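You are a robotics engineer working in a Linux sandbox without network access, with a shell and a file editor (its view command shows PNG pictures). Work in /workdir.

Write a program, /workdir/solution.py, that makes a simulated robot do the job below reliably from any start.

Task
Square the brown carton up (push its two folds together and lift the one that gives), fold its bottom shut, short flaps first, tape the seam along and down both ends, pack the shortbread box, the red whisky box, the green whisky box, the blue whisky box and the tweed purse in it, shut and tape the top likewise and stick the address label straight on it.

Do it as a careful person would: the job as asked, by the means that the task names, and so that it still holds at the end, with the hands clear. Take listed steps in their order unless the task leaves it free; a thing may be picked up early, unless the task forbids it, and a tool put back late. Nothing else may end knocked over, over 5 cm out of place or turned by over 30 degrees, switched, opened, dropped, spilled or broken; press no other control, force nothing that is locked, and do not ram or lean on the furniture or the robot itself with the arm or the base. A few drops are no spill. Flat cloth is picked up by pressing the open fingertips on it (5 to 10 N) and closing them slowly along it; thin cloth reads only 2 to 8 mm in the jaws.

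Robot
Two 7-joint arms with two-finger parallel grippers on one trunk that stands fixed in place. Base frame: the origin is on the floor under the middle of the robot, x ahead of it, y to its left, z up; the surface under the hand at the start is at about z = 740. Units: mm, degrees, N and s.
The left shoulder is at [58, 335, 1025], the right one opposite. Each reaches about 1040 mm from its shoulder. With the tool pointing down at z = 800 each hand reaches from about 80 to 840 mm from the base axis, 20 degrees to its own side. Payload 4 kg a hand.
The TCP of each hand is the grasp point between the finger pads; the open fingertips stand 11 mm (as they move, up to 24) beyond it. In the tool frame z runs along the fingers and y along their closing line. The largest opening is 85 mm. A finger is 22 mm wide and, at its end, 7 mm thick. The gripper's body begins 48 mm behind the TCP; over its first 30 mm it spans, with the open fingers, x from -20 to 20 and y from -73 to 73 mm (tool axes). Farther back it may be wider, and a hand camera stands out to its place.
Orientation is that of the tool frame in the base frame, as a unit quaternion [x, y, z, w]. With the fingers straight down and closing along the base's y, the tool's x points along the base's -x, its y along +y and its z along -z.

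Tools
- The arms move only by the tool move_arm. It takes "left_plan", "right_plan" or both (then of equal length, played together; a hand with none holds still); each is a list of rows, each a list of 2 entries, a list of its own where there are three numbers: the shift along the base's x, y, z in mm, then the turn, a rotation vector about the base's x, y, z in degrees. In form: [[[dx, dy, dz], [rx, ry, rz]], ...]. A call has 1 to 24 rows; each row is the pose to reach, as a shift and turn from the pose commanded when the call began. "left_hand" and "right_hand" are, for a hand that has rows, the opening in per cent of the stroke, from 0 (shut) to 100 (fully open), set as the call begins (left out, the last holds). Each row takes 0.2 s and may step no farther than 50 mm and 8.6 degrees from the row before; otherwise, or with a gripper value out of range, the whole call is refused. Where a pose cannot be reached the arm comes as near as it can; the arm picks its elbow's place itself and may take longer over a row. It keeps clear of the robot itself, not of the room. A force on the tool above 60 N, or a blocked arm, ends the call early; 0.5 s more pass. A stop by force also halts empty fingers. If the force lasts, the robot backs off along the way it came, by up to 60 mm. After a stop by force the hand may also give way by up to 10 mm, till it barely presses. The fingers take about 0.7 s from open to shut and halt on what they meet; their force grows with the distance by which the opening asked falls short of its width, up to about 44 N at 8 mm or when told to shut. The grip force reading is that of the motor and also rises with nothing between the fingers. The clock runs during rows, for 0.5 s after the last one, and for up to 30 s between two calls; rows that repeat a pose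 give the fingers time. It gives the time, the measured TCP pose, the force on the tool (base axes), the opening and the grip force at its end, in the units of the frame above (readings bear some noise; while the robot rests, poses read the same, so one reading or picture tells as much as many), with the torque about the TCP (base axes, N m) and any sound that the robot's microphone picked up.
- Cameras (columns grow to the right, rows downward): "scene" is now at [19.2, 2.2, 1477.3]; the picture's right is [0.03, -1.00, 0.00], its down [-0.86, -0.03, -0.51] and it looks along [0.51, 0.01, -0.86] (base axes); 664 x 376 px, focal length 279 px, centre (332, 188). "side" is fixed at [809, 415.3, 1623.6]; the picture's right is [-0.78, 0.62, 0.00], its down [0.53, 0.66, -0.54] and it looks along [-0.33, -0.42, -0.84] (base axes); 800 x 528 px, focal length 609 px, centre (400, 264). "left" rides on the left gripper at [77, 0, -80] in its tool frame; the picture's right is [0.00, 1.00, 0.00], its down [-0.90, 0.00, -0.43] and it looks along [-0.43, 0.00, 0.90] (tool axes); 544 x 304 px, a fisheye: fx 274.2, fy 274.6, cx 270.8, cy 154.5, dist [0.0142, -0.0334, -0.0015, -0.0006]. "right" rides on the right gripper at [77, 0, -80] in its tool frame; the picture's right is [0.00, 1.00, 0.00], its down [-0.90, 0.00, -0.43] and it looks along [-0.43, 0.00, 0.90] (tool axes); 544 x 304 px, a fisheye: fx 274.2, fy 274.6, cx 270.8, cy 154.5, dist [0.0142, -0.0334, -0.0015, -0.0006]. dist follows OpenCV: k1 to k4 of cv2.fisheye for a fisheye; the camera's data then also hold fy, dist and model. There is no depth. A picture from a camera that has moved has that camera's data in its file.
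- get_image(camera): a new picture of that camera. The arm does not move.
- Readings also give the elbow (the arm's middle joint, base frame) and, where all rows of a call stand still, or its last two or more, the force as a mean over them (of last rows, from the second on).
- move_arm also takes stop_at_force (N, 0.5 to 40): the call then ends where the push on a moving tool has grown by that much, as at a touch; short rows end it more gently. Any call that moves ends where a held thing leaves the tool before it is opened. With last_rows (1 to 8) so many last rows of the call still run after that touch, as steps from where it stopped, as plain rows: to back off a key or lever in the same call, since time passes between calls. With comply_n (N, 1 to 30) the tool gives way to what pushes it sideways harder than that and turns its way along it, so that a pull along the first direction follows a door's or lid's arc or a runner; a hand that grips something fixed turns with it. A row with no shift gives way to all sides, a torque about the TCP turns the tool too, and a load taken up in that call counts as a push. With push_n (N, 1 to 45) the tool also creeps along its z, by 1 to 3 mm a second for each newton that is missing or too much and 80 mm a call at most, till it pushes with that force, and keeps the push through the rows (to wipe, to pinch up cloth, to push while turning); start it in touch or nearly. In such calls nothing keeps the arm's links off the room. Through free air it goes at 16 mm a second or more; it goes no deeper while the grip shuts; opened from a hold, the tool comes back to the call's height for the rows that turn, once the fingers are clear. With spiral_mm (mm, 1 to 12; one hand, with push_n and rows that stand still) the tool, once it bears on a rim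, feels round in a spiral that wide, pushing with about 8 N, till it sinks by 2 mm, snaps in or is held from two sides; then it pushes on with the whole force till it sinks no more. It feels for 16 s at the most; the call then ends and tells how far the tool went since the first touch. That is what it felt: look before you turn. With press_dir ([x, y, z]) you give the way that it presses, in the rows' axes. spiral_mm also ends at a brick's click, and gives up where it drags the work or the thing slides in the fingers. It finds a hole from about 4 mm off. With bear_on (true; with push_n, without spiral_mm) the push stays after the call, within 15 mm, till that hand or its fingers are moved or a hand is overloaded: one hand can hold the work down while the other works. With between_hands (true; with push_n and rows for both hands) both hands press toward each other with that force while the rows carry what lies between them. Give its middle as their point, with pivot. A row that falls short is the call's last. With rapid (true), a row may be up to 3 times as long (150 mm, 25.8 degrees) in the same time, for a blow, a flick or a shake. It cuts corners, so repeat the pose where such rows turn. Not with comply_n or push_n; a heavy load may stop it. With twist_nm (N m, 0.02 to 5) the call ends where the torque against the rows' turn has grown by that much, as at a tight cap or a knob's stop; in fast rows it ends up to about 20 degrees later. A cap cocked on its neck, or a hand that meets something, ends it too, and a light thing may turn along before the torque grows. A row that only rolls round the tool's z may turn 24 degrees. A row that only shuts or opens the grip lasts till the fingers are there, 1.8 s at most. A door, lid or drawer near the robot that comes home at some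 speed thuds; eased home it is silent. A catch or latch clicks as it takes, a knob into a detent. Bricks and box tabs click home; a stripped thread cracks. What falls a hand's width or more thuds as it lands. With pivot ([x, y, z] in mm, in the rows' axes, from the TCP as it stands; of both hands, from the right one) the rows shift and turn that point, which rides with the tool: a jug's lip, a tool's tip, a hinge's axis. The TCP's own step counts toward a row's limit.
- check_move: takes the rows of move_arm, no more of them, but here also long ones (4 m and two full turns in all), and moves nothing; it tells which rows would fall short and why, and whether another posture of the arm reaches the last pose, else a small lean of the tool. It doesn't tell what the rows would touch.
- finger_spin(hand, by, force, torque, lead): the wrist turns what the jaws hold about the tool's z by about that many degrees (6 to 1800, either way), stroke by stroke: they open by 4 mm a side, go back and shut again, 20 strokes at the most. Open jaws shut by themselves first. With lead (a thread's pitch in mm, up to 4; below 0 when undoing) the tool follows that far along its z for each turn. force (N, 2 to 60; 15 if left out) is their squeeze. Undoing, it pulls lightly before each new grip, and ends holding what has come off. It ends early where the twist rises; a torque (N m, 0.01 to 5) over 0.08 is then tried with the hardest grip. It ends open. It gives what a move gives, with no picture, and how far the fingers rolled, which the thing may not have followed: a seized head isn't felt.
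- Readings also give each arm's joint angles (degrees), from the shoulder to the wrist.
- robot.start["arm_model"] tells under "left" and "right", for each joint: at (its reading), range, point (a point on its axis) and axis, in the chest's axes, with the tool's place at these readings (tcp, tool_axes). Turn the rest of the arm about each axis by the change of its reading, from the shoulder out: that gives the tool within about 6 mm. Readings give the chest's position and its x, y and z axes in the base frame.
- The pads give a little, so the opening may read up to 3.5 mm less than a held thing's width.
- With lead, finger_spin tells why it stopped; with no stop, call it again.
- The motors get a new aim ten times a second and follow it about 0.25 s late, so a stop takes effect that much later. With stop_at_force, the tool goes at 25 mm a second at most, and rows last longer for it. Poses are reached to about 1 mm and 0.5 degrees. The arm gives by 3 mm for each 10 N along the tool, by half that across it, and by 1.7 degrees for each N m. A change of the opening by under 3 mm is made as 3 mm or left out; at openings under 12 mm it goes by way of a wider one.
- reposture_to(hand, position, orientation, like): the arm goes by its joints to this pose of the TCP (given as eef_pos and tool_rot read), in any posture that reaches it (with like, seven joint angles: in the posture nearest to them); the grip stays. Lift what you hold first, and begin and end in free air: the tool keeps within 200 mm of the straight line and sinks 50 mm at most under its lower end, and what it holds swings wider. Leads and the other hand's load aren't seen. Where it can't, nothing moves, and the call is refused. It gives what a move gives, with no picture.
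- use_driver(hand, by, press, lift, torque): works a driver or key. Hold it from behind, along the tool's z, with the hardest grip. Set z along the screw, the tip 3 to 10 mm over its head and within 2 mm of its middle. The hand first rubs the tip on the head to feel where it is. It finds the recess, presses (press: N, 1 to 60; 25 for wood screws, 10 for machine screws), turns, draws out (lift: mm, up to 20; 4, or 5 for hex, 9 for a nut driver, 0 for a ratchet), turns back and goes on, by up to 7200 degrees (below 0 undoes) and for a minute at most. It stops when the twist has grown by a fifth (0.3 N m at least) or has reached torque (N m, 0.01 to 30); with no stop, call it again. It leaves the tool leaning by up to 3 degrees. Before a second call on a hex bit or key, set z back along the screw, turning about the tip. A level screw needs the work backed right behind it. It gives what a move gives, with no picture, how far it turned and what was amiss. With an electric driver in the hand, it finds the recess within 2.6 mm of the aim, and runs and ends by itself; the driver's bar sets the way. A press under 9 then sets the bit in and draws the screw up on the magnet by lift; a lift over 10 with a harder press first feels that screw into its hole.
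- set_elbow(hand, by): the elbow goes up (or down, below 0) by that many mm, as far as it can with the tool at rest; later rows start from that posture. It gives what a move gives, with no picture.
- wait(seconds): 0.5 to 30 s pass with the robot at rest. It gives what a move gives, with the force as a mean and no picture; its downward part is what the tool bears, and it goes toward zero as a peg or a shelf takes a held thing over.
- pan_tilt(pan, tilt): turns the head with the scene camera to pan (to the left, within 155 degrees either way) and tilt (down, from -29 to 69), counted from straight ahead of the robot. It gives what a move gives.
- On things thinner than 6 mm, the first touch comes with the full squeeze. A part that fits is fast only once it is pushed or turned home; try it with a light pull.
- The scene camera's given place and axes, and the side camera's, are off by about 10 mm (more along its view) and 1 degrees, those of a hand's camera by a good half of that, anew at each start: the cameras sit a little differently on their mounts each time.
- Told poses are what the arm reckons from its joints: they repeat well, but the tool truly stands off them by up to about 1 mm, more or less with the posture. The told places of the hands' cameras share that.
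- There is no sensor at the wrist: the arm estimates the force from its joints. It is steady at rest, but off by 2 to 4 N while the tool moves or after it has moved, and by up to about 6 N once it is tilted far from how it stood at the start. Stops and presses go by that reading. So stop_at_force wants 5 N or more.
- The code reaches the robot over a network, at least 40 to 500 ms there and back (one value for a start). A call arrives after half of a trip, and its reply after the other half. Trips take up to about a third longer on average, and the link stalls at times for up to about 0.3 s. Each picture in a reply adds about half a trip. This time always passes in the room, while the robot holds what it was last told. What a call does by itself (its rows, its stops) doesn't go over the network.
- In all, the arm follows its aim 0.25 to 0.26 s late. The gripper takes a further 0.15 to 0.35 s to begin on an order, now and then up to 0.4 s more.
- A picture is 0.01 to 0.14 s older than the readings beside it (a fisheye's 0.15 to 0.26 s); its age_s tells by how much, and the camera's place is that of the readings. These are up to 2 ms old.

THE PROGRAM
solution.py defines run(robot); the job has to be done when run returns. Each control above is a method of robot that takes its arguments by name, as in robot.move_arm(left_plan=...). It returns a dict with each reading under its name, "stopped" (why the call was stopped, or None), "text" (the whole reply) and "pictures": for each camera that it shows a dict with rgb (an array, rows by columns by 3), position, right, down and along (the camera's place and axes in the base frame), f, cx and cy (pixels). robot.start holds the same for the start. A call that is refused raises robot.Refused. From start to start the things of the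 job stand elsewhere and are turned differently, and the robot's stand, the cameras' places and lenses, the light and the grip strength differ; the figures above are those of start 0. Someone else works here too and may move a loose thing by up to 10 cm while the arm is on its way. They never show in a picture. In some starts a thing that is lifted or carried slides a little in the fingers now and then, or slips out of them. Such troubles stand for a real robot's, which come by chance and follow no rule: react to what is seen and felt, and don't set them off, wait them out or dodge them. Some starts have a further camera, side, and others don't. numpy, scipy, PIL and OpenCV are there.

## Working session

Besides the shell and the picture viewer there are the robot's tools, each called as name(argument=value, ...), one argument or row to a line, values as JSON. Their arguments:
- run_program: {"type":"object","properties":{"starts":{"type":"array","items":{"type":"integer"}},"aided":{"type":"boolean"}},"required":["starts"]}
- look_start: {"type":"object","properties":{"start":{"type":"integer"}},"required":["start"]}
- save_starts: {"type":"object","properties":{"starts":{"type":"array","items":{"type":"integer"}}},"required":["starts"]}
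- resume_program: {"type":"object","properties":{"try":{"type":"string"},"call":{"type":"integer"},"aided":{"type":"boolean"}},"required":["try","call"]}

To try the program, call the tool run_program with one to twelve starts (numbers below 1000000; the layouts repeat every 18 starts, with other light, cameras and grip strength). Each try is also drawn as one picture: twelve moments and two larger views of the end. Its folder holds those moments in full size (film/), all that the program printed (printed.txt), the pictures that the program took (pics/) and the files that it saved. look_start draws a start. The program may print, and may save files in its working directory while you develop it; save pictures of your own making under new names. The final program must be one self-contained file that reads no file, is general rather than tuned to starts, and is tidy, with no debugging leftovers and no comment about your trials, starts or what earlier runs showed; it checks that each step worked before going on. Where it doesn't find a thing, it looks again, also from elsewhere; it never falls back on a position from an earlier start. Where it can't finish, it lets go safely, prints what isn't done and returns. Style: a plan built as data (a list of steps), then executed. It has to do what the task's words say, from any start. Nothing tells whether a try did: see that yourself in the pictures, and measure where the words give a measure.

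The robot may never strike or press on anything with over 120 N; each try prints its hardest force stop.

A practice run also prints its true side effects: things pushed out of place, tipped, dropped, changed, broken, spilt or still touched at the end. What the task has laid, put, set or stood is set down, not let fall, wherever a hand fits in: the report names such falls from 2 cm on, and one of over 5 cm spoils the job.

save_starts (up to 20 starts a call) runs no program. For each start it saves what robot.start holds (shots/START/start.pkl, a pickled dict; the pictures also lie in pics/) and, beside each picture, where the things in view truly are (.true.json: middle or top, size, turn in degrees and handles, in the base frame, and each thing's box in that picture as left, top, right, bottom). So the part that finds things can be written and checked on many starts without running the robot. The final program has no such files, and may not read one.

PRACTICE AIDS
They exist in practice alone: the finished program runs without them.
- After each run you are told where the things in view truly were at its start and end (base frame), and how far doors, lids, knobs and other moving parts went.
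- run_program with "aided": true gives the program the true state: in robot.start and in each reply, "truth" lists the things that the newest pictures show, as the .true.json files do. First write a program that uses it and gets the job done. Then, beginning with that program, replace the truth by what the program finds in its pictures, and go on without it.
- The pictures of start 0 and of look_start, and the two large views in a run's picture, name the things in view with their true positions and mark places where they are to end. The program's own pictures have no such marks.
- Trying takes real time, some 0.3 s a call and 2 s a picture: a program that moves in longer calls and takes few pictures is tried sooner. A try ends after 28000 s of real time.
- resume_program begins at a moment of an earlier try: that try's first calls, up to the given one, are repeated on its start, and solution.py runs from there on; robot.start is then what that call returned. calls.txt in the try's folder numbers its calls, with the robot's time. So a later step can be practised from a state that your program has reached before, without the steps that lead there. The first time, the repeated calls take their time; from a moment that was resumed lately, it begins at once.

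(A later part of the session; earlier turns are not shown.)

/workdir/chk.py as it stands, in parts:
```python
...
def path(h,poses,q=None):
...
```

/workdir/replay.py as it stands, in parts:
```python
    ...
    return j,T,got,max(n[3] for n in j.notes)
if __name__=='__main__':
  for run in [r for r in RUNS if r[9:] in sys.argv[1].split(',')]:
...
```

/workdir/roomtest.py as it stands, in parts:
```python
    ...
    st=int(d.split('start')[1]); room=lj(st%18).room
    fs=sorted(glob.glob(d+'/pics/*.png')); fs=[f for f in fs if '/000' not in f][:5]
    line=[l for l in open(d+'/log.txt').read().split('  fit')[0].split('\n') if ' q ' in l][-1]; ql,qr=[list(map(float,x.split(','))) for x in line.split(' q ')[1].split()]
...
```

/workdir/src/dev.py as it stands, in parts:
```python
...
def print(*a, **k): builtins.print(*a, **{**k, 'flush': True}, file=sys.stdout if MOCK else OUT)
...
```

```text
truly, at the start (base frame, mm): brown carton middle [564.0, -60.0, 742.0], turned -97.0 degrees; shortbread box middle [694.0, 136.0, 758.0], turned -95.0 degrees; brown carton inside top [519.0, -54.0, 818.0], turned -97.0 degrees; whisky box middle [513.0, 110.0, 758.0], turned 0.0 degrees; whisky box middle [784.0, -35.0, 758.0], turned 32.0 degrees; whisky box middle [597.0, 207.0, 758.0], turned 163.0 degrees; tweed purse middle [798.0, 201.0, 752.0], turned -124.0 degrees; address label middle [769.0, -447.0, 815.0], turned -97.0 degrees; brown carton back wall middle [546.0, -208.0, 751.0], turned to 178.0 degrees (shut 90.0, open 0.0); brown carton back bottom flap middle [458.0, -198.0, 751.0], turned to 0.0 degrees (shut 90.0, open 0.0); red tape gun middle [552.0, -400.0, 769.0], turned -7.0 degrees; brown carton back top flap middle [634.0, -219.0, 751.0], turned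 to 0.0 degrees (shut 90.0, open 0.0); yellow connector middle [479.0, 302.0, 748.0], turned 173.0 degrees; white connector middle [527.0, 296.0, 748.0], turned 173.0 degrees; red connector middle [577.0, 290.0, 748.0], turned 173.0 degrees; blue connector middle [626.0, 284.0, 748.0], turned 173.0 degrees
truly, at the end (base frame, mm): brown carton middle [564.0, -60.0, 742.0], turned -97.0 degrees; shortbread box middle [694.0, 136.0, 758.0], turned -95.0 degrees; brown carton inside top [519.0, -54.0, 818.0], turned -97.0 degrees; whisky box middle [513.0, 110.0, 758.0], turned 0.0 degrees; whisky box middle [784.0, -35.0, 758.0], turned 32.0 degrees; whisky box middle [597.0, 207.0, 758.0], turned 163.0 degrees; tweed purse middle [798.0, 201.0, 752.0], turned -124.0 degrees; address label middle [769.0, -447.0, 815.0], turned -97.0 degrees; oak stave middle [543.0, -540.0, 815.0], turned -7.0 degrees; yellow connector middle [479.0, 302.0, 748.0], turned 173.0 degrees; small hoop middle [422.0, -561.0, 747.0], turned 83.0 degrees; oak stave middle [538.0, -577.0, 815.0], turned -7.0 degrees; red tape gun middle [552.0, -400.0, 769.0], turned -7.0 degrees; oak stave middle [534.0, -613.0, 815.0], turned -7.0 degrees; white connector middle [527.0, 296.0, 748.0], turned 173.0 degrees; brown carton back bottom flap middle [458.0, -198.0, 751.0], turned to 0.0 degrees (shut 90.0, open 0.0)
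truly, parts that move: brown carton back wall turns from 90 (shut) to 0 (open) degrees: 178 at the start, 178 to 178 on the way, 178 at the end; brown carton back bottom flap turns from 90 (shut) to 0 (open) degrees: 0 at the start, 0 to 0 on the way, 0 at the end; brown carton back top flap turns from 90 (shut) to 0 (open) degrees: 0 at the start, 0 to 0 on the way, 0 at the end; brown carton front bottom flap turns from 90 (shut) to 0 (open) degrees: 0 at the start, 0 to 0 on the way, 0 at the end; brown carton front top flap turns from 90 (shut) to 0 (open) degrees: 0 at the start, 0 to 0 on the way, 0 at the end; brown carton left wall turns from 90 (shut) to 0 (open) degrees: 2 at the start, 2 to 2 on the way, 2 at the end; brown carton left bottom flap turns from 90 (shut) to 0 (open) degrees: 0 at the start, 0 to 0 on the way, 0 at the end; brown carton left top flap turns from 90 (shut) to 0 (open) degrees: 0 at the start, 0 to 0 on the way, 0 at the end
find the things: the left arm finds no way
find the things: the left arm finds no way
find the things: the left arm finds no way
find the things: the left arm finds no way
Not done: find the things; square the carton up; turn its bottom up; fold the short bottom flaps; crease them; turn the bottom seam lengthwise; fold the long bottom flaps; tape the bottom; lay the carton on its side; stand it upright; spread the long top flaps; pack the shortbread box; pack the red whisky box; pack the green whisky box; pack the blue whisky box; pack the tweed purse; fold the top shut; turn the top seam lengthwise; tape the top; turn the parcel for the label; stick the label on; put the gun back; check the label

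start 58: the program ran to its end; ended at 1396 s after 762 calls; force stops 0; side effects: none; picture: runs/071_start58/film.png
truly, at the start (base frame, mm): brown carton middle [480.0, 131.0, 742.0], turned 4.0 degrees; shortbread box middle [680.0, 500.0, 758.0], turned -70.0 degrees; brown carton inside top [483.0, 87.0, 818.0], turned 4.0 degrees; whisky box middle [317.0, 423.0, 758.0], turned -78.0 degrees; whisky box middle [405.0, 397.0, 758.0], turned -74.0 degrees; whisky box middle [504.0, 387.0, 758.0], turned -80.0 degrees; tweed purse middle [592.0, 363.0, 752.0], turned -105.0 degrees; address label middle [765.0, -155.0, 815.0], turned -64.0 degrees; brown carton left bottom flap middle [450.0, 44.0, 748.0], turned to 0.0 degrees (shut 90.0, open 0.0); blue connector middle [454.0, 547.0, 748.0], turned -176.0 degrees; brown carton front bottom flap middle [485.0, 43.0, 742.0], turned to 0.0 degrees (shut 90.0, open 0.0); red connector middle [404.0, 544.0, 748.0], turned -176.0 degrees; brown carton left wall middle [445.0, 129.0, 748.0], turned to 2.0 degrees (shut 90.0, open 0.0); white connector middle [354.0, 540.0, 748.0], turned -176.0 degrees; red tape gun middle [525.0, -112.0, 769.0], turned 3.0 degrees; yellow connector middle [307.0, 537.0, 748.0], turned -176.0 degrees
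truly, at the end (base frame, mm): brown carton middle [539.0, 386.0, 792.0], turned -47.0 degrees; shortbread box middle [430.0, 389.0, 765.0], turned -137.0 degrees; brown carton inside top [483.0, 334.0, 748.0], turned -47.0 degrees; whisky box middle [475.0, 344.0, 761.0], turned -136.0 degrees; whisky box middle [511.0, 304.0, 765.0], turned -137.0 degrees; whisky box middle [462.0, 357.0, 799.0], turned -137.0 degrees; tweed purse middle [506.0, 316.0, 794.0], turned 43.0 degrees; address label middle [461.0, 307.0, 845.0], turned 43.0 degrees; brown carton left top flap middle [436.0, 386.0, 839.0], turned to 89.8 degrees (shut 90.0, open 0.0); brown carton back top flap middle [459.0, 302.0, 843.0], turned to 90.2 degrees (shut 90.0, open 0.0); brown carton left wall middle [408.0, 412.0, 792.0], turned to 87.5 degrees (shut 90.0, open 0.0); brown carton front top flap middle [511.0, 360.0, 843.0], turned to 90.1 degrees (shut 90.0, open 0.0); brown carton back wall middle [432.0, 276.0, 792.0], turned to 92.5 degrees (shut 90.0, open 0.0); oak stave middle [533.0, -389.0, 815.0], turned 4.0 degrees; oak stave middle [530.0, -352.0, 815.0], turned 4.0 degrees; oak stave middle [535.0, -426.0, 815.0], turned 4.0 degrees
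truly, parts that move: brown carton left bottom flap turns from 90 (shut) to 0 (open) degrees: 0 at the start, 0 to 147 on the way, 89.7 at the end; brown carton front bottom flap turns from 90 (shut) to 0 (open) degrees: 0 at the start, 0 to 90.3 on the way, 90 at the end; brown carton left wall turns from 90 (shut) to 0 (open) degrees: 2 at the start, 2 to 97.4 on the way, 87.5 at the end; brown carton back top flap turns from 90 (shut) to 0 (open) degrees: 0 at the start, -55.1 to 90.3 on the way, 90.2 at the end; brown carton right top flap turns from 90 (shut) to 0 (open) degrees: -0 at the start, -0.1 to 91.6 on the way, 89.8 at the end; brown carton back wall turns from 90 (shut) to 0 (open) degrees: 178 at the start, 45 to 178 on the way, 92.5 at the end; brown carton right bottom flap turns from 90 (shut) to 0 (open) degrees: -0 at the start, -0 to 146.1 on the way, 89.9 at the end; brown carton back bottom flap turns from 90 (shut) to 0 (open) degrees: 0 at the start, 0 to 90.3 on the way, 90 at the end
The parcel is packed, taped and labelled.

start 59: the program ran to its end; ended at 1351 s after 724 calls; force stops 0; side effects: none; picture: runs/071_start59/film.png
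truly, at the start (base frame, mm): brown carton middle [451.0, 76.0, 742.0], turned -94.0 degrees; shortbread box middle [559.0, 239.0, 758.0], turned -25.0 degrees; brown carton inside top [407.0, 79.0, 818.0], turned -94.0 degrees; whisky box middle [352.0, 294.0, 758.0], turned -94.0 degrees; whisky box middle [422.0, 289.0, 758.0], turned -92.0 degrees; whisky box middle [638.0, 70.0, 758.0], turned -131.0 degrees; tweed purse middle [674.0, 221.0, 752.0], turned -114.0 degrees; address label middle [675.0, -301.0, 815.0], turned -94.0 degrees; brown carton back wall middle [441.0, -74.0, 751.0], turned to 178.0 degrees (shut 90.0, open 0.0); brown carton back top flap middle [529.0, -80.0, 751.0], turned to 0.0 degrees (shut 90.0, open 0.0); red connector middle [448.0, 426.0, 748.0], turned 176.0 degrees; white connector middle [398.0, 430.0, 748.0], turned 176.0 degrees; brown carton back bottom flap middle [352.0, -67.0, 751.0], turned to 0.0 degrees (shut 90.0, open 0.0); blue connector middle [498.0, 423.0, 748.0], turned 176.0 degrees; yellow connector middle [350.0, 433.0, 748.0], turned 176.0 degrees; red tape gun middle [456.0, -265.0, 769.0], turned -4.0 degrees
truly, at the end (base frame, mm): brown carton middle [566.0, 270.0, 792.0], turned -48.0 degrees; shortbread box middle [458.0, 275.0, 765.0], turned -136.0 degrees; brown carton inside top [510.0, 218.0, 748.0], turned -48.0 degrees; whisky box middle [500.0, 228.0, 761.0], turned 43.0 degrees; whisky box middle [534.0, 188.0, 765.0], turned 43.0 degrees; whisky box middle [488.0, 242.0, 799.0], turned 44.0 degrees; tweed purse middle [530.0, 201.0, 794.0], turned 43.0 degrees; address label middle [487.0, 192.0, 845.0], turned 42.0 degrees; oak stave middle [453.0, -405.0, 815.0], turned -4.0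 degrees; oak stave middle [451.0, -442.0, 815.0], turned -4.0 degrees; oak stave middle [448.0, -479.0, 815.0], turned -4.0 degrees; brown carton left top flap middle [463.0, 271.0, 839.0], turned to 89.8 degrees (shut 90.0, open 0.0); oak stave middle [446.0, -516.0, 815.0], turned -4.0 degrees; brown carton left wall middle [436.0, 298.0, 792.0], turned to 87.5 degrees (shut 90.0, open 0.0); oak stave middle [517.0, -409.0, 815.0], turned -4.0 degrees; oak stave middle [443.0, -552.0, 815.0], turned -4.0 degrees
truly, parts that move: brown carton back wall turns from 90 (shut) to 0 (open) degrees: 178 at the start, 49.8 to 178 on the way, 92.5 at the end; brown carton back top flap turns from 90 (shut) to 0 (open) degrees: 0 at the start, -60.4 to 90.3 on the way, 90.1 at the end; brown carton back bottom flap turns from 90 (shut) to 0 (open) degrees: 0 at the start, -0.4 to 90.3 on the way, 90 at the end; brown carton front top flap turns from 90 (shut) to 0 (open) degrees: 0 at the start, -52.6 to 90.3 on the way, 90.1 at the end; brown carton left wall turns from 90 (shut) to 0 (open) degrees: 2 at the start, 2 to 97 on the way, 87.5 at the end; brown carton front bottom flap turns from 90 (shut) to 0 (open) degrees: 0 at the start, -0.2 to 90.3 on the way, 90 at the end; brown carton left top flap turns from 90 (shut) to 0 (open) degrees: 0 at the start, 0 to 94.9 on the way, 89.8 at the end; brown carton right bottom flap turns from 90 (shut) to 0 (open) degrees: -0 at the start, -0 to 148.8 on the way, 89.9 at the end
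The parcel is packed, taped and labelled.

start 60: the program ran to its end; ended at 1266 s after 741 calls; force stops 0; side effects: none; picture: runs/071_start60/film.png
truly, at the start (base frame, mm): brown carton middle [448.0, 8.0, 742.0], turned -90.0 degrees; shortbread box middle [636.0, 251.0, 758.0], turned 98.0 degrees; brown carton inside top [404.0, 8.0, 818.0], turned -90.0 degrees; whisky box middle [360.0, 249.0, 758.0], turned 66.0 degrees; whisky box middle [452.0, 199.0, 758.0], turned -78.0 degrees; whisky box middle [534.0, 253.0, 758.0], turned -87.0 degrees; tweed purse middle [789.0, 277.0, 752.0], turned 38.0 degrees; address label middle [749.0, -342.0, 815.0], turned -99.0 degrees; brown carton back wall middle [447.0, -142.0, 751.0], turned to 178.0 degrees (shut 90.0, open 0.0); brown carton left wall middle [448.0, 43.0, 748.0], turned to 2.0 degrees (shut 90.0, open 0.0); brown carton back top flap middle [536.0, -143.0, 751.0], turned to 0.0 degrees (shut 90.0, open 0.0); brown carton front top flap middle [537.0, 7.0, 742.0], turned to 0.0 degrees (shut 90.0, open 0.0); brown carton back bottom flap middle [359.0, -142.0, 751.0], turned to 0.0 degrees (shut 90.0, open 0.0); brown carton right wall middle [447.0, -178.0, 744.0], turned to 2.0 degrees (shut 90.0, open 0.0); brown carton left top flap middle [533.0, 42.0, 748.0], turned to 0.0 degrees (shut 90.0, open 0.0); brown carton front bottom flap middle [359.0, 8.0, 742.0], turned to 0.0 degrees (shut 90.0, open 0.0)
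truly, at the end (base frame, mm): brown carton middle [553.0, 214.0, 792.0], turned -48.0 degrees; shortbread box middle [444.0, 218.0, 765.0], turned 43.0 degrees; brown carton inside top [496.0, 163.0, 748.0], turned -48.0 degrees; whisky box middle [486.0, 171.0, 761.0], turned -138.0 degrees; whisky box middle [524.0, 130.0, 765.0], turned -138.0 degrees; whisky box middle [474.0, 185.0, 799.0], turned -137.0 degrees; tweed purse middle [520.0, 139.0, 795.0], turned -135.0 degrees; address label middle [471.0, 139.0, 845.0], turned 41.0 degrees; brown carton left top flap middle [450.0, 216.0, 839.0], turned to 89.9 degrees (shut 90.0, open 0.0); yellow connector middle [371.0, 361.0, 748.0], turned -180.0 degrees; brown carton left wall middle [423.0, 243.0, 792.0], turned to 87.5 degrees (shut 90.0, open 0.0); oak stave middle [534.0, -468.0, 815.0], turned 0.0 degrees; white connector middle [419.0, 361.0, 748.0], turned -180.0 degrees; oak stave middle [534.0, -505.0, 815.0], turned 0.0 degrees; small hoop middle [417.0, -503.0, 747.0], turned 90.0 degrees; red connector middle [469.0, 361.0, 748.0], turned -180.0 degrees
truly, parts that move: brown carton back wall turns from 90 (shut) to 0 (open) degrees: 178 at the start, 46.9 to 178 on the way, 92.5 at the end; brown carton left wall turns from 90 (shut) to 0 (open) degrees: 2 at the start, 2 to 99.9 on the way, 87.5 at the end; brown carton back top flap turns from 90 (shut) to 0 (open) degrees: 0 at the start, -56.1 to 90.3 on the way, 90.2 at the end; brown carton front top flap turns from 90 (shut) to 0 (open) degrees: 0 at the start, -56.6 to 90.3 on the way, 90.2 at the end; brown carton back bottom flap turns from 90 (shut) to 0 (open) degrees: 0 at the start, 0 to 90.3 on the way, 90 at the end; brown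 carton right wall turns from 90 (shut) to 0 (open) degrees: 2 at the start, 2 to 133.1 on the way, 87.5 at the end; brown carton left top flap turns from 90 (shut) to 0 (open) degrees: 0 at the start, 0 to 96.8 on the way, 89.9 at the end; brown carton front bottom flap turns from 90 (shut) to 0 (open) degrees: 0 at the start, -4.2 to 90.3 on the way, 90 at the end
The parcel is packed, taped and labelled.

start 61: the program ran to its end; ended at 1356 s after 726 calls; force stops 0; side effects: none; picture: runs/071_start61/film.png
truly, at the start (base frame, mm): brown carton middle [506.0, -77.0, 742.0], turned -122.0 degrees; shortbread box middle [630.0, 142.0, 758.0], turned -91.0 degrees; brown carton inside top [468.0, -54.0, 818.0], turned -122.0 degrees; whisky box middle [406.0, 213.0, 758.0], turned -94.0 degrees; whisky box middle [519.0, 160.0, 758.0], turned -128.0 degrees; whisky box middle [711.0, 135.0, 758.0], turned 67.0 degrees; tweed purse middle [738.0, -56.0, 752.0], turned -144.0 degrees; address label middle [778.0, -406.0, 815.0], turned -106.0 degrees; brown carton back top flap middle [503.0, -252.0, 751.0], turned to 0.0 degrees (shut 90.0, open 0.0); brown carton back wall middle [427.0, -205.0, 751.0], turned to 178.0 degrees (shut 90.0, open 0.0); brown carton front top flap middle [582.0, -124.0, 742.0], turned to 0.0 degrees (shut 90.0, open 0.0); brown carton left top flap middle [597.0, -92.0, 748.0], turned to 0.0 degrees (shut 90.0, open 0.0); red tape gun middle [488.0, -399.0, 769.0], turned -5.0 degrees; brown carton left wall middle [525.0, -47.0, 748.0], turned to 2.0 degrees (shut 90.0, open 0.0); red connector middle [504.0, 308.0, 748.0], turned 175.0 degrees; blue connector middle [554.0, 303.0, 748.0], turned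 175.0 degrees
truly, at the end (base frame, mm): brown carton middle [572.0, 166.0, 792.0], turned -48.0 degrees; shortbread box middle [463.0, 172.0, 765.0], turned 43.0 degrees; brown carton inside top [515.0, 114.0, 748.0], turned -48.0 degrees; whisky box middle [506.0, 123.0, 761.0], turned 43.0 degrees; whisky box middle [542.0, 85.0, 765.0], turned -138.0 degrees; whisky box middle [493.0, 139.0, 799.0], turned -137.0 degrees; tweed purse middle [533.0, 92.0, 794.0], turned -137.0 degrees; address label middle [491.0, 89.0, 845.0], turned 42.0 degrees; oak stave middle [492.0, -523.0, 815.0], turned -5.0 degrees; oak stave middle [489.0, -560.0, 815.0], turned -5.0 degrees; yellow connector middle [407.0, 317.0, 748.0], turned 175.0 degrees; red tape gun middle [488.0, -397.0, 769.0], turned -4.0 degrees; brown carton left top flap middle [469.0, 168.0, 839.0], turned to 89.9 degrees (shut 90.0, open 0.0); white connector middle [454.0, 313.0, 748.0], turned 175.0 degrees; oak stave middle [486.0, -597.0, 815.0], turned -5.0 degrees; small hoop middle [373.0, -548.0, 747.0], turned 85.0 degrees
truly, parts that move: brown carton back top flap turns from 90 (shut) to 0 (open) degrees: 0 at the start, -60.7 to 90.3 on the way, 90.2 at the end; brown carton back wall turns from 90 (shut) to 0 (open) degrees: 178 at the start, 45.4 to 178 on the way, 92.4 at the end; brown carton front top flap turns from 90 (shut) to 0 (open) degrees: 0 at the start, -53.1 to 90.3 on the way, 90.2 at the end; brown carton left top flap turns from 90 (shut) to 0 (open) degrees: 0 at the start, 0 to 95.9 on the way, 89.9 at the end; brown carton left wall turns from 90 (shut) to 0 (open) degrees: 2 at the start, 2 to 96 on the way, 87.6 at the end; brown carton back bottom flap turns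 from 90 (shut) to 0 (open) degrees: 0 at the start, 0 to 90.3 on the way, 90 at the end; brown carton front bottom flap turns from 90 (shut) to 0 (open) degrees: 0 at the start, 0 to 90.3 on the way, 90 at the end; brown carton right bottom flap turns from 90 (shut) to 0 (open) degrees: -0 at the start, -0 to 149 on the way, 89.9 at the end
The parcel is packed, taped and labelled.

start 62: the program ran to its end; ended at 867 s after 506 calls; force stops 0; side effects: none; picture: runs/071_start62/film.png
truly, at the start (base frame, mm): brown carton middle [507.0, 77.0, 742.0], turned -111.0 degrees; shortbread box middle [706.0, -25.0, 758.0], turned -172.0 degrees; brown carton inside top [465.0, 93.0, 818.0], turned -111.0 degrees; whisky box middle [372.0, 222.0, 758.0], turned 84.0 degrees; whisky box middle [474.0, 318.0, 758.0], turned -120.0 degrees; whisky box middle [642.0, 304.0, 758.0], turned -123.0 degrees; tweed purse middle [772.0, 371.0, 752.0], turned 23.0 degrees; address label middle [796.0, -270.0, 815.0], turned -91.0 degrees; brown carton back wall middle [453.0, -63.0, 751.0], turned to 178.0 degrees (shut 90.0, open 0.0); brown carton back bottom flap middle [370.0, -31.0, 751.0], turned to 0.0 degrees (shut 90.0, open 0.0); brown carton back top flap middle [536.0, -94.0, 751.0], turned to 0.0 degrees (shut 90.0, open 0.0); brown carton right bottom flap middle [362.0, -65.0, 744.0], turned to -0.0 degrees (shut 90.0, open 0.0); red connector middle [529.0, 457.0, 748.0], turned 174.0 degrees; blue connector middle [578.0, 452.0, 748.0], turned 174.0 degrees; white connector middle [479.0, 462.0, 748.0], turned 174.0 degrees; yellow connector middle [431.0, 467.0, 748.0], turned 174.0 degrees
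truly, at the end (base frame, mm): brown carton middle [452.0, 77.0, 792.0], turned 0.0 degrees; shortbread box middle [377.0, 0.0, 765.0], turned -88.0 degrees; brown carton inside top [453.0, 0.0, 748.0], turned 0.0 degrees; whisky box middle [440.0, 1.0, 762.0], turned -89.0 degrees; whisky box middle [494.0, 1.0, 765.0], turned 90.0 degrees; whisky box middle [420.0, -3.0, 800.0], turned 91.0 degrees; tweed purse middle [772.0, 371.0, 752.0], turned 23.0 degrees; address label middle [796.0, -270.0, 815.0], turned -91.0 degrees; oak stave middle [502.0, -411.0, 815.0], turned -6.0 degrees; oak stave middle [498.0, -448.0, 815.0], turned -6.0 degrees; oak stave middle [506.0, -374.0, 815.0], turned -6.0 degrees; oak stave middle [495.0, -484.0, 815.0], turned -6.0 degrees; oak stave middle [491.0, -521.0, 815.0], turned -6.0 degrees; small hoop middle [386.0, -397.0, 747.0], turned 84.0 degrees; marked tap stave middle [487.0, -558.0, 815.0], turned -6.0 degrees; yellow connector middle [431.0, 467.0, 748.0], turned 174.0 degrees
truly, parts that move: brown carton back wall turns from 90 (shut) to 0 (open) degrees: 178 at the start, 45.1 to 178 on the way, 92.5 at the end; brown carton back bottom flap turns from 90 (shut) to 0 (open) degrees: 0 at the start, 0 to 90.3 on the way, 90.2 at the end; brown carton back top flap turns from 90 (shut) to 0 (open) degrees: 0 at the start, -63.1 to 1.5 on the way, -34.6 at the end; brown carton right bottom flap turns from 90 (shut) to 0 (open) degrees: -0 at the start, -0 to 149.2 on the way, 89.9 at the end; brown carton left wall turns from 90 (shut) to 0 (open) degrees: 2 at the start, 2 to 98.7 on the way, 87.5 at the end; brown carton front bottom flap turns from 90 (shut) to 0 (open) degrees: 0 at the start, -1 to 90.3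 on the way, 90.2 at the end; brown carton front top flap turns from 90 (shut) to 0 (open) degrees: 0 at the start, -49.8 to 6.1 on the way, -26.2 at the end; brown carton left bottom flap turns from 90 (shut) to 0 (open) degrees: 0 at the start, 0 to 146.4 on the way, 89.9 at the end
pack the tweed purse: the left arm finds no way
pack the tweed purse: the left arm finds no way
pack the tweed purse: the left arm finds no way
pack the tweed purse: the left arm finds no way
Not done: pack the tweed purse; fold the top shut; turn the top seam lengthwise; tape the top; turn the parcel for the label; stick the label on; put the gun back; check the label

start 63: the program ran to its end; ended at 815 s after 448 calls; force stops 0; side effects: none; picture: runs/071_start63/film.png
truly, at the start (base frame, mm): brown carton middle [559.0, 115.0, 742.0], turned -94.0 degrees; shortbread box middle [816.0, 100.0, 758.0], turned -112.0 degrees; brown carton inside top [515.0, 118.0, 818.0], turned -94.0 degrees; whisky box middle [459.0, 332.0, 758.0], turned -94.0 degrees; whisky box middle [529.0, 328.0, 758.0], turned -92.0 degrees; whisky box middle [668.0, 284.0, 758.0], turned 28.0 degrees; tweed purse middle [803.0, 240.0, 752.0], turned 94.0 degrees; address label middle [786.0, -260.0, 815.0], turned -94.0 degrees; brown carton left bottom flap middle [477.0, 156.0, 748.0], turned to 0.0 degrees (shut 90.0, open 0.0); brown carton left wall middle [561.0, 150.0, 748.0], turned to 2.0 degrees (shut 90.0, open 0.0); brown carton front bottom flap middle [470.0, 121.0, 742.0], turned to 0.0 degrees (shut 90.0, open 0.0); yellow connector middle [455.0, 472.0, 748.0], turned 176.0 degrees; white connector middle [503.0, 469.0, 748.0], turned 176.0 degrees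; red connector middle [553.0, 465.0, 748.0], turned 176.0 degrees; brown carton back bottom flap middle [461.0, -29.0, 751.0], turned to 0.0 degrees (shut 90.0, open 0.0); brown carton back wall middle [550.0, -34.0, 751.0], turned to 178.0 degrees (shut 90.0, open 0.0)
truly, at the end (base frame, mm): brown carton middle [503.0, 104.0, 792.0], turned -1.0 degrees; shortbread box middle [426.0, 28.0, 765.0], turned 90.0 degrees; brown carton inside top [501.0, 27.0, 748.0], turned -1.0 degrees; whisky box middle [488.0, 25.0, 762.0], turned 89.0 degrees; whisky box middle [556.0, 39.0, 782.0], turned 2.0 degrees; whisky box middle [670.0, 288.0, 758.0], turned 25.0 degrees; tweed purse middle [803.0, 240.0, 752.0], turned 94.0 degrees; address label middle [786.0, -260.0, 815.0], turned -94.0 degrees; small hoop middle [446.0, -394.0, 747.0], turned 86.0 degrees; oak stave middle [562.0, -403.0, 815.0], turned -4.0 degrees; oak stave middle [560.0, -439.0, 815.0], turned -4.0 degrees; oak stave middle [565.0, -366.0, 815.0], turned -4.0 degrees; oak stave middle [558.0, -476.0, 815.0], turned -4.0 degrees; yellow connector middle [455.0, 472.0, 748.0], turned 176.0 degrees; oak stave middle [555.0, -513.0, 815.0], turned -4.0 degrees; cask lid middle [434.0, -540.0, 757.0], turned 86.0 degrees
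truly, parts that move: brown carton left bottom flap turns from 90 (shut) to 0 (open) degrees: 0 at the start, 0 to 147.5 on the way, 89.9 at the end; brown carton left wall turns from 90 (shut) to 0 (open) degrees: 2 at the start, 2 to 97.2 on the way, 87.5 at the end; brown carton front bottom flap turns from 90 (shut) to 0 (open) degrees: 0 at the start, 0 to 90.3 on the way, 90.2 at the end; brown carton back bottom flap turns from 90 (shut) to 0 (open) degrees: 0 at the start, 0 to 90.3 on the way, 90.2 at the end; brown carton back wall turns from 90 (shut) to 0 (open) degrees: 178 at the start, 45.1 to 178 on the way, 92.5 at the end; brown carton back top flap turns from 90 (shut) to 0 (open) degrees: 0 at the start, -54.9 to 0.8 on the way, -29.4 at the end; brown carton right bottom flap turns from 90 (shut) to 0 (open) degrees: -0 at the start, -0 to 149.5 on the way, 89.9 at the end; brown carton front top flap turns from 90 (shut) to 0 (open) degrees: 0 at the start, -58.2 to 1.8 on the way, -31.6 at the end
pack the green whisky box: the left hand fell short
pack the green whisky box: the left hand fell short
pack the green whisky box: the left hand fell short
pack the green whisky box: the left hand fell short
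Not done: pack the green whisky box; pack the blue whisky box; pack the tweed purse; fold the top shut; turn the top seam lengthwise; tape the top; turn the parcel for the label; stick the label on; put the gun back; check the label

start 64: the program ran to its end; ended at 1402 s after 810 calls; force stops 0; side effects: none; picture: runs/071_start64/film.png
truly, at the start (base frame, mm): brown carton middle [389.0, 147.0, 742.0], turned -91.0 degrees; shortbread box middle [490.0, 382.0, 758.0], turned 77.0 degrees; brown carton inside top [344.0, 148.0, 818.0], turned -91.0 degrees; whisky box middle [327.0, 381.0, 758.0], turned -165.0 degrees; whisky box middle [626.0, 224.0, 758.0], turned 68.0 degrees; whisky box middle [419.0, 356.0, 758.0], turned -93.0 degrees; tweed purse middle [648.0, 407.0, 752.0], turned 45.0 degrees; address label middle [631.0, -218.0, 815.0], turned -91.0 degrees; brown carton back wall middle [385.0, -3.0, 751.0], turned to 178.0 degrees (shut 90.0, open 0.0); brown carton back bottom flap middle [297.0, -1.0, 751.0], turned to 0.0 degrees (shut 90.0, open 0.0); brown carton back top flap middle [474.0, -5.0, 751.0], turned to 0.0 degrees (shut 90.0, open 0.0); brown carton left wall middle [389.0, 182.0, 748.0], turned to 2.0 degrees (shut 90.0, open 0.0); brown carton front bottom flap middle [300.0, 149.0, 742.0], turned to 0.0 degrees (shut 90.0, open 0.0); brown carton front top flap middle [477.0, 145.0, 742.0], turned to 0.0 degrees (shut 90.0, open 0.0); brown carton left bottom flap middle [304.0, 184.0, 748.0], turned to 0.0 degrees (shut 90.0, open 0.0); brown carton left top flap middle [474.0, 180.0, 748.0], turned to 0.0 degrees (shut 90.0, open 0.0)
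truly, at the end (base frame, mm): brown carton middle [508.0, 334.0, 792.0], turned -46.0 degrees; shortbread box middle [401.0, 337.0, 765.0], turned -135.0 degrees; brown carton inside top [453.0, 281.0, 748.0], turned -46.0 degrees; whisky box middle [444.0, 290.0, 761.0], turned 44.0 degrees; whisky box middle [480.0, 252.0, 765.0], turned -136.0 degrees; whisky box middle [430.0, 303.0, 799.0], turned -135.0 degrees; tweed purse middle [471.0, 261.0, 794.0], turned -137.0 degrees; address label middle [430.0, 257.0, 845.0], turned 44.0 degrees; brown carton left top flap middle [405.0, 333.0, 839.0], turned to 89.8 degrees (shut 90.0, open 0.0); oak stave middle [413.0, -407.0, 815.0], turned -1.0 degrees; oak stave middle [414.0, -370.0, 815.0], turned -1.0 degrees; oak stave middle [412.0, -444.0, 815.0], turned -1.0 degrees; oak stave middle [415.0, -333.0, 815.0], turned -1.0 degrees; oak stave middle [412.0, -481.0, 815.0], turned -1.0 degrees; brown carton left wall middle [377.0, 359.0, 792.0], turned to 87.5 degrees (shut 90.0, open 0.0); brown carton front top flap middle [481.0, 308.0, 843.0], turned to 90.0 degrees (shut 90.0, open 0.0)
truly, parts that move: brown carton back wall turns from 90 (shut) to 0 (open) degrees: 178 at the start, 45.1 to 178 on the way, 92.5 at the end; brown carton back bottom flap turns from 90 (shut) to 0 (open) degrees: 0 at the start, 0 to 90.3 on the way, 90 at the end; brown carton back top flap turns from 90 (shut) to 0 (open) degrees: 0 at the start, -62.1 to 90.3 on the way, 90.1 at the end; brown carton left wall turns from 90 (shut) to 0 (open) degrees: 2 at the start, 2 to 96.9 on the way, 87.5 at the end; brown carton front bottom flap turns from 90 (shut) to 0 (open) degrees: 0 at the start, -0.4 to 90.3 on the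 way, 90 at the end; brown carton front top flap turns from 90 (shut) to 0 (open) degrees: 0 at the start, -50.7 to 90.3 on the way, 90 at the end; brown carton left bottom flap turns from 90 (shut) to 0 (open) degrees: 0 at the start, 0 to 149 on the way, 89.7 at the end; brown carton left top flap turns from 90 (shut) to 0 (open) degrees: 0 at the start, 0 to 90 on the way, 89.8 at the end
tape the bottom: the tape does not cover the seam and both ends
The parcel is packed, taped and labelled.

start 65: the program ran to its end; ended at 1279 s after 736 calls; force stops 0; side effects: none; picture: runs/071_start65/film.png
truly, at the start (base frame, mm): brown carton middle [479.0, 141.0, 742.0], turned -90.0 degrees; shortbread box middle [685.0, 19.0, 758.0], turned -166.0 degrees; brown carton inside top [435.0, 141.0, 818.0], turned -90.0 degrees; whisky box middle [340.0, 303.0, 758.0], turned -85.0 degrees; whisky box middle [424.0, 339.0, 758.0], turned -84.0 degrees; whisky box middle [491.0, 332.0, 758.0], turned -94.0 degrees; tweed purse middle [683.0, 195.0, 752.0], turned -112.0 degrees; address label middle [739.0, -281.0, 815.0], turned -70.0 degrees; blue connector middle [487.0, 476.0, 748.0], turned -178.0 degrees; red connector middle [437.0, 475.0, 748.0], turned -178.0 degrees; brown carton back bottom flap middle [390.0, -9.0, 751.0], turned to 0.0 degrees (shut 90.0, open 0.0); white connector middle [387.0, 473.0, 748.0], turned -178.0 degrees; brown carton back wall middle [479.0, -9.0, 751.0], turned to 178.0 degrees (shut 90.0, open 0.0); yellow connector middle [339.0, 472.0, 748.0], turned -178.0 degrees; brown carton left wall middle [479.0, 176.0, 748.0], turned to 2.0 degrees (shut 90.0, open 0.0); brown carton front bottom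 flap middle [390.0, 141.0, 742.0], turned to 0.0 degrees (shut 90.0, open 0.0)
truly, at the end (base frame, mm): brown carton middle [546.0, 313.0, 792.0], turned -46.0 degrees; shortbread box middle [438.0, 313.0, 765.0], turned 46.0 degrees; brown carton inside top [491.0, 260.0, 748.0], turned -46.0 degrees; whisky box middle [483.0, 268.0, 761.0], turned -136.0 degrees; whisky box middle [521.0, 229.0, 765.0], turned -136.0 degrees; whisky box middle [469.0, 282.0, 799.0], turned 45.0 degrees; tweed purse middle [517.0, 237.0, 795.0], turned 42.0 degrees; address label middle [468.0, 233.0, 845.0], turned 44.0 degrees; brown carton left top flap middle [443.0, 311.0, 839.0], turned to 89.8 degrees (shut 90.0, open 0.0); brown carton left wall middle [416.0, 337.0, 792.0], turned to 87.4 degrees (shut 90.0, open 0.0); brown carton front top flap middle [519.0, 286.0, 843.0], turned to 90.1 degrees (shut 90.0, open 0.0); brown carton back top flap middle [468.0, 228.0, 843.0], turned to 90.2 degrees (shut 90.0, open 0.0); oak stave middle [526.0, -389.0, 815.0], turned 2.0 degrees; oak stave middle [527.0, -426.0, 815.0], turned 2.0 degrees; oak stave middle [525.0, -352.0, 815.0], turned 2.0 degrees; oak stave middle [528.0, -463.0, 815.0], turned 2.0 degrees
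truly, parts that move: brown carton back bottom flap turns from 90 (shut) to 0 (open) degrees: 0 at the start, -0.8 to 90.3 on the way, 90 at the end; brown carton back wall turns from 90 (shut) to 0 (open) degrees: 178 at the start, 45 to 178 on the way, 92.6 at the end; brown carton left wall turns from 90 (shut) to 0 (open) degrees: 2 at the start, 2 to 97.4 on the way, 87.4 at the end; brown carton front bottom flap turns from 90 (shut) to 0 (open) degrees: 0 at the start, 0 to 90.3 on the way, 90 at the end; brown carton back top flap turns from 90 (shut) to 0 (open) degrees: 0 at the start, -55.1 to 90.3 on the way, 90.2 at the end; brown carton left bottom flap turns from 90 (shut) to 0 (open) degrees: 0 at the start, 0 to 149.4 on the way, 89.7 at the end; brown carton right bottom flap turns from 90 (shut) to 0 (open) degrees: -0 at the start, -0 to 148.4 on the way, 89.9 at the end; brown carton right wall turns from 90 (shut) to 0 (open) degrees: 2 at the start, 2 to 135 on the way, 87.4 at the end
The parcel is packed, taped and labelled.
```

```bash
cd /workdir; ls runs/071_start55 runs/071_start55/film; ls runs/071_start55/pics | wc -l; sed -n 1,70p runs/071_start57/calls.txt | cut -c1-150
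```

```text
runs/071_start55:
calls.txt
film
film.png
pics
printed.txt
solution.py

runs/071_start55/film:
00_0s.png
01_707s.png
02_981s.png
03_1067s.png
04_1234s.png
05_1296s.png
06_1331s.png
07_1365s.png
08_1401s.png
09_1421s.png
10_1439s.png
11_1513s.png
696
1 4.0 s reposture_to
2 7.5 s reposture_to
3 9.1 s pan_tilt
4 9.4 s get_image
5 11.3 s pan_tilt
6 11.6 s get_image
7 13.2 s pan_tilt
8 13.5 s get_image
9 13.9 s get_image
10 14.3 s get_image
11 16.7 s move_arm
12 17.8 s move_arm
13 19.3 s pan_tilt
14 19.5 s get_image
15 21.5 s pan_tilt
16 21.7 s get_image
17 23.4 s pan_tilt
18 23.6 s get_image
19 24.0 s get_image
20 24.3 s get_image
21 29.1 s reposture_to
22 33.1 s reposture_to
23 33.3 s get_image
24 39.0 s reposture_to
25 39.3 s get_image
26 41.8 s move_arm
27 42.7 s move_arm
28 46.2 s reposture_to
29 50.3 s reposture_to
30 51.9 s pan_tilt
31 52.1 s get_image
32 54.1 s pan_tilt
33 54.3 s get_image
34 56.0 s pan_tilt
35 56.2 s get_image
36 56.6 s get_image
37 57.0 s get_image
38 61.8 s reposture_to
39 65.8 s reposture_to
40 66.0 s get_image
41 71.8 s reposture_to
42 72.1 s get_image
43 74.5 s move_arm
44 75.5 s move_arm
45 79.0 s reposture_to
46 83.1 s reposture_to
47 84.6 s pan_tilt
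48 84.8 s get_image
49 86.9 s pan_tilt
50 87.2 s get_image
51 88.9 s pan_tilt
52 89.1 s get_image
53 89.5 s get_image
54 89.9 s get_image
55 94.7 s reposture_to
56 98.6 s reposture_to
57 98.8 s get_image
58 104.6 s reposture_to
59 104.8 s get_image
60 107.3 s move_arm
61 108.3 s move_arm
62 109.6 s move_arm
63 110.5 s move_arm
64 114.0 s reposture_to
65 118.0 s reposture_to
```

View /workdir/runs/071_start55/film.png

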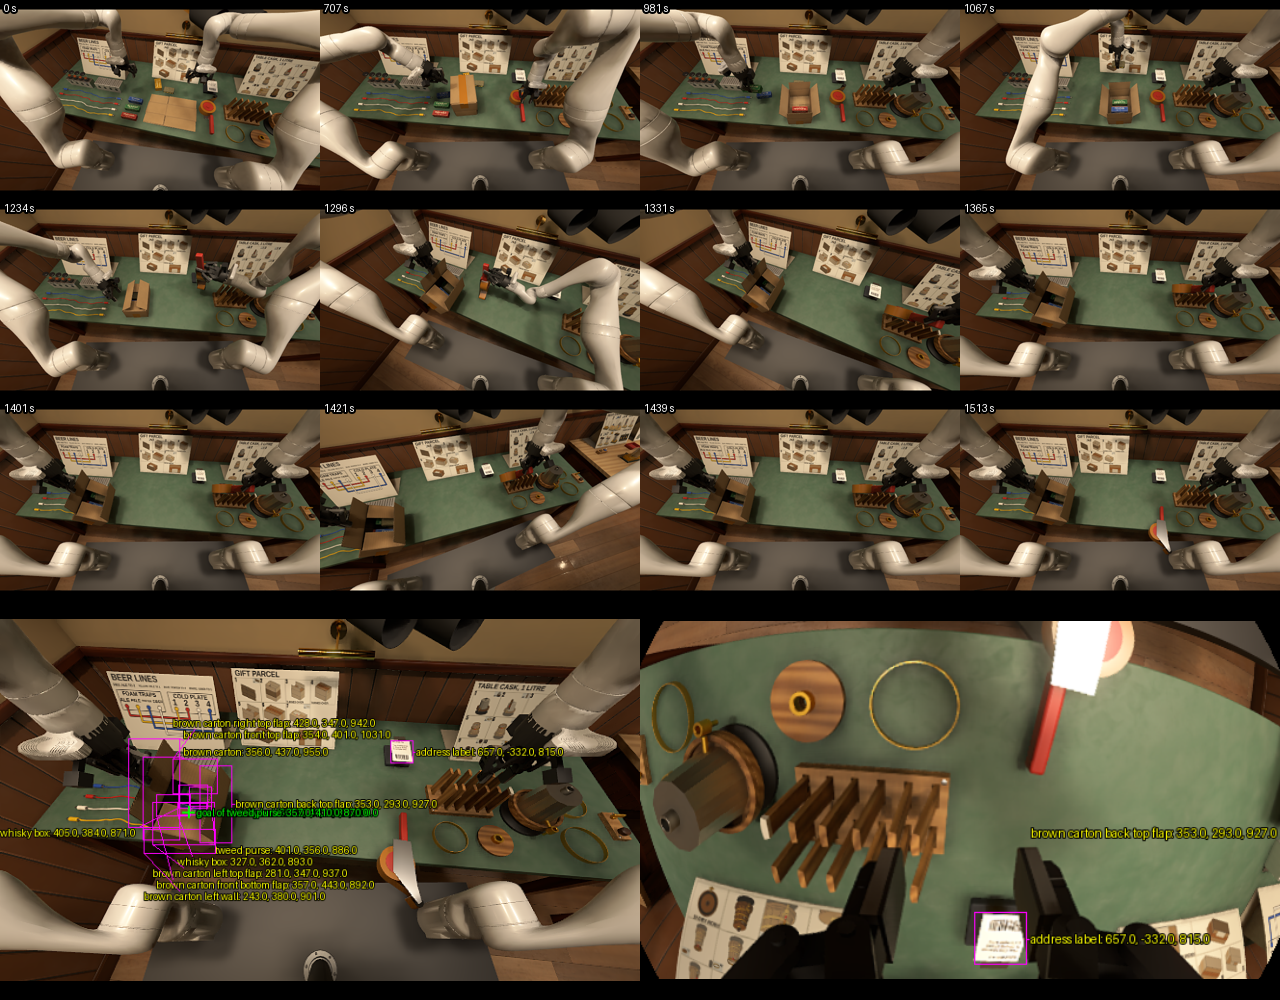

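```bash
cd /workdir && awk '$2>1200 && $2<1335' runs/071_start55/calls.txt | cut -c1-110 | awk '{printf "%s %s %s | ", $1,$2,substr($0,index($0,$4))}' ; cat lp.py | head -20; ls runs/071_start55/pics | tail -150 | head -30 | tr '\n' ' '
```

```text
578 1200.6 move_arm | 579 1202.0 move_arm | 580 1202.3 get_image | 581 1202.7 get_image | 582 1203.2 get_image | 583 1203.9 get_image | 584 1204.4 get_image | 585 1204.8 get_image | 586 1207.6 move_arm | 587 1211.1 reposture_to | 588 1215.3 reposture_to | 589 1220.3 reposture_to | 590 1220.6 get_image | 591 1221.1 get_image | 592 1221.5 get_image | 593 1223.8 move_arm | 594 1226.0 move_arm | 595 1231.7 move_arm | 596 1233.8 move_arm | 597 1234.2 get_image | 598 1234.6 get_image | 599 1235.0 get_image | 600 1238.1 reposture_to | 601 1238.3 get_image | 602 1238.8 get_image | 603 1239.2 get_image | 604 1241.7 move_arm | 605 1244.0 reposture_to | 606 1246.2 reposture_to | 607 1246.5 get_image | 608 1247.0 get_image | 609 1247.5 get_image | 610 1250.9 move_arm | 611 1253.6 move_arm | 612 1253.9 get_image | 613 1254.4 get_image | 614 1254.8 get_image | 615 1255.4 get_image | 616 1255.9 get_image | 617 1256.3 get_image | 618 1260.4 move_arm | 619 1262.2 move_arm | 620 1264.2 move_arm | 621 1269.8 move_arm | 622 1273.8 move_arm | 623 1276.2 move_arm | 624 1281.6 move_arm | 625 1283.2 move_arm | 626 1284.2 move_arm | 627 1287.1 move_arm | 628 1289.3 move_arm | 629 1290.2 move_arm | 630 1290.5 get_image | 631 1291.0 get_image | 632 1291.5 get_image | 633 1294.5 reposture_to | 634 1296.0 pan_tilt | 635 1296.3 get_image | 636 1298.0 pan_tilt | 637 1298.3 get_image | 638 1298.7 get_image | 639 1299.2 get_image | 640 1301.5 pan_tilt | 641 1301.8 get_image | 642 1303.5 pan_tilt | 643 1303.8 get_image | 644 1304.3 get_image | 645 1304.7 get_image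 | 646 1308.1 reposture_to | 647 1312.8 reposture_to | 648 1317.9 reposture_to | 649 1321.6 reposture_to | 650 1321.9 get_image | 651 1328.8 reposture_to | 652 1330.3 pan_tilt | 653 1330.6 get_image | 654 1332.3 pan_tilt | 655 1332.6 get_image | 656 1333.0 get_image | 657 1333.5 get_image | # lp.py out cols scale [crop=x0,y0,x1,y1] RUN.START.CALL.cam ... : montage of pictures from the look pickles (nearest call)
import sys,glob,pickle,cv2,numpy as np
out,cols,scale=sys.argv[1],int(sys.argv[2]),float(sys.argv[3]); ims=[]; crop=None
for a in sys.argv[4:]:
    if a.startswith('crop='): crop=list(map(int,a[5:].split(','))) if a[5:] else None; continue
    r,s,c,cam=a.split('.'); cam={'s':'scene','l':'left','r':'right'}[cam[0]]
    p=min(glob.glob(f'/workdir/runs/{int(r):03d}_start{s}/look_*.pkl'),key=lambda p:abs(int(p[-8:-4])-int(c)))
    im=cv2.imdecode(pickle.load(open(p,'rb'))['pics'][cam]['rgb'],-1)[...,::-1]
    if crop: im=im[crop[1]:crop[3],crop[0]:crop[2]]
    im=cv2.resize(im,None,fx=scale,fy=scale,interpolation=cv2.INTER_CUBIC); cv2.putText(im,f'{s}.{int(p[-8:-4])}',(3,14),0,.5,(0,255,255),1); ims.append(im)
h,w=max(i.shape[0] for i in ims),max(i.shape[1] for i in ims); M=np.zeros((h*-(-len(ims)//cols),w*cols,3),np.uint8)
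for k,i in enumerate(ims): M[k//cols*h:k//cols*h+i.shape[0],k%cols*w:k%cols*w+i.shape[1]]=i
cv2.imwrite(out,M)
639_scene.json 639_scene.png 640_left.json 640_left.png 641_right.json 641_right.png 644_scene.json 644_scene.png 645_left.json 645_left.png 646_right.json 646_right.png 647_scene.json 647_scene.png 648_left.json 648_left.png 649_right.json 649_right.png 662_scene.json 662_scene.png 663_left.json 663_left.png 664_right.json 664_right.png 667_scene.json 667_scene.png 669_scene.json 669_scene.png 670_left.json 670_left.png 
```

```bash
cd /workdir && cat > pc.py <<'EOF'
# pc.py out cols scale [crop=..] RUN.START.CALL[,CALL..] : montage of the program's pictures by get_image call number
import sys,glob,cv2,numpy as np,os
def files(r,s):
    d=f'/workdir/runs/{int(r):03d}_start{s}'
    calls=[int(l.split()[0]) for l in open(d+'/calls.txt') if 'get_image' in l]
    P=sorted([p for p in glob.glob(d+'/pics/*.png') if not os.path.basename(p).startswith('000_')],key=lambda p:int(os.path.basename(p).split('_')[0]))
    if len(P)!=len(calls): print('mismatch',len(P),len(calls))
    return dict(zip(calls,P))
if __name__=='__main__':
    out,cols,scale=sys.argv[1],int(sys.argv[2]),float(sys.argv[3]); ims=[]; crop=None
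    for a in sys.argv[4:]:
        if a.startswith('crop='): crop=list(map(int,a[5:].split(','))) if a[5:] else None; continue
        r,s,cs=a.split('.'); F=files(r,s)
        for c in cs.split(','):
            im=cv2.imread(F[int(c)])
            if crop: im=im[crop[1]:crop[3],crop[0]:crop[2]]
            im=cv2.resize(im,None,fx=scale,fy=scale,interpolation=cv2.INTER_CUBIC); cv2.putText(im,f'{s}.{c}',(3,14),0,.5,(0,255,255),1); ims.append(im)
    h,w=max(i.shape[0] for i in ims),max(i.shape[1] for i in ims); M=np.zeros((h*-(-len(ims)//cols),w*cols,3),np.uint8)
    for k,i in enumerate(ims): M[k//cols*h:k//cols*h+i.shape[0],k%cols*w:k%cols*w+i.shape[1]]=i
    cv2.imwrite(out,M)
EOF
python pc.py v/a.png 2 1 71.55.608,609,613,614,616,617,631,632
```

```text
(no output)
```

View /workdir/v/a.png

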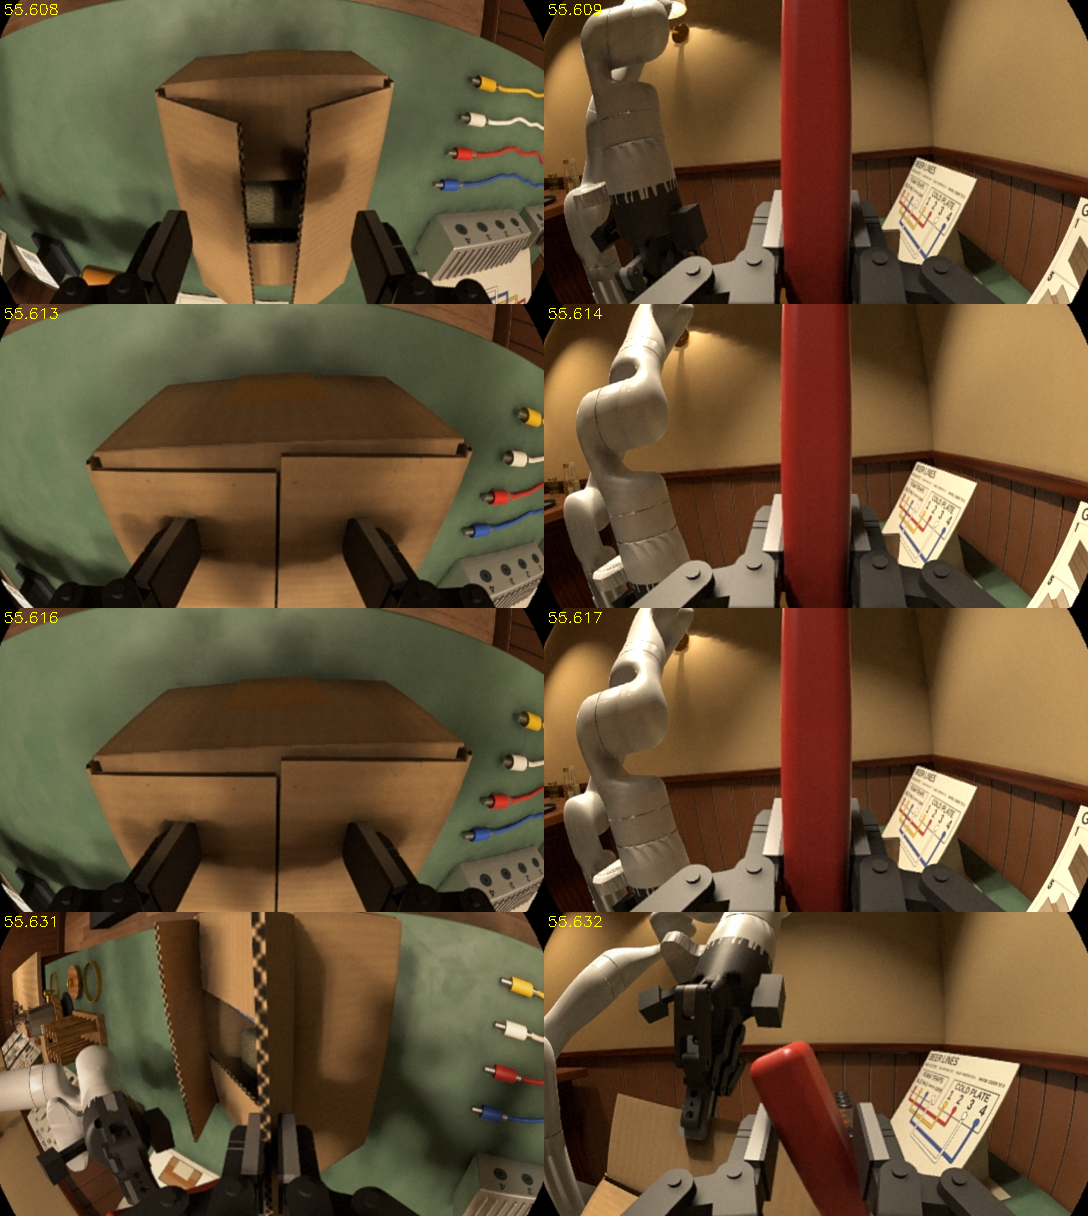

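```bash
cd /workdir && python pc.py v/a.png 2 1.8 crop=140,20,480,280 71.55.615,630 crop=100,20,440,280 71.55.639,645
```

```text
(no output)
```

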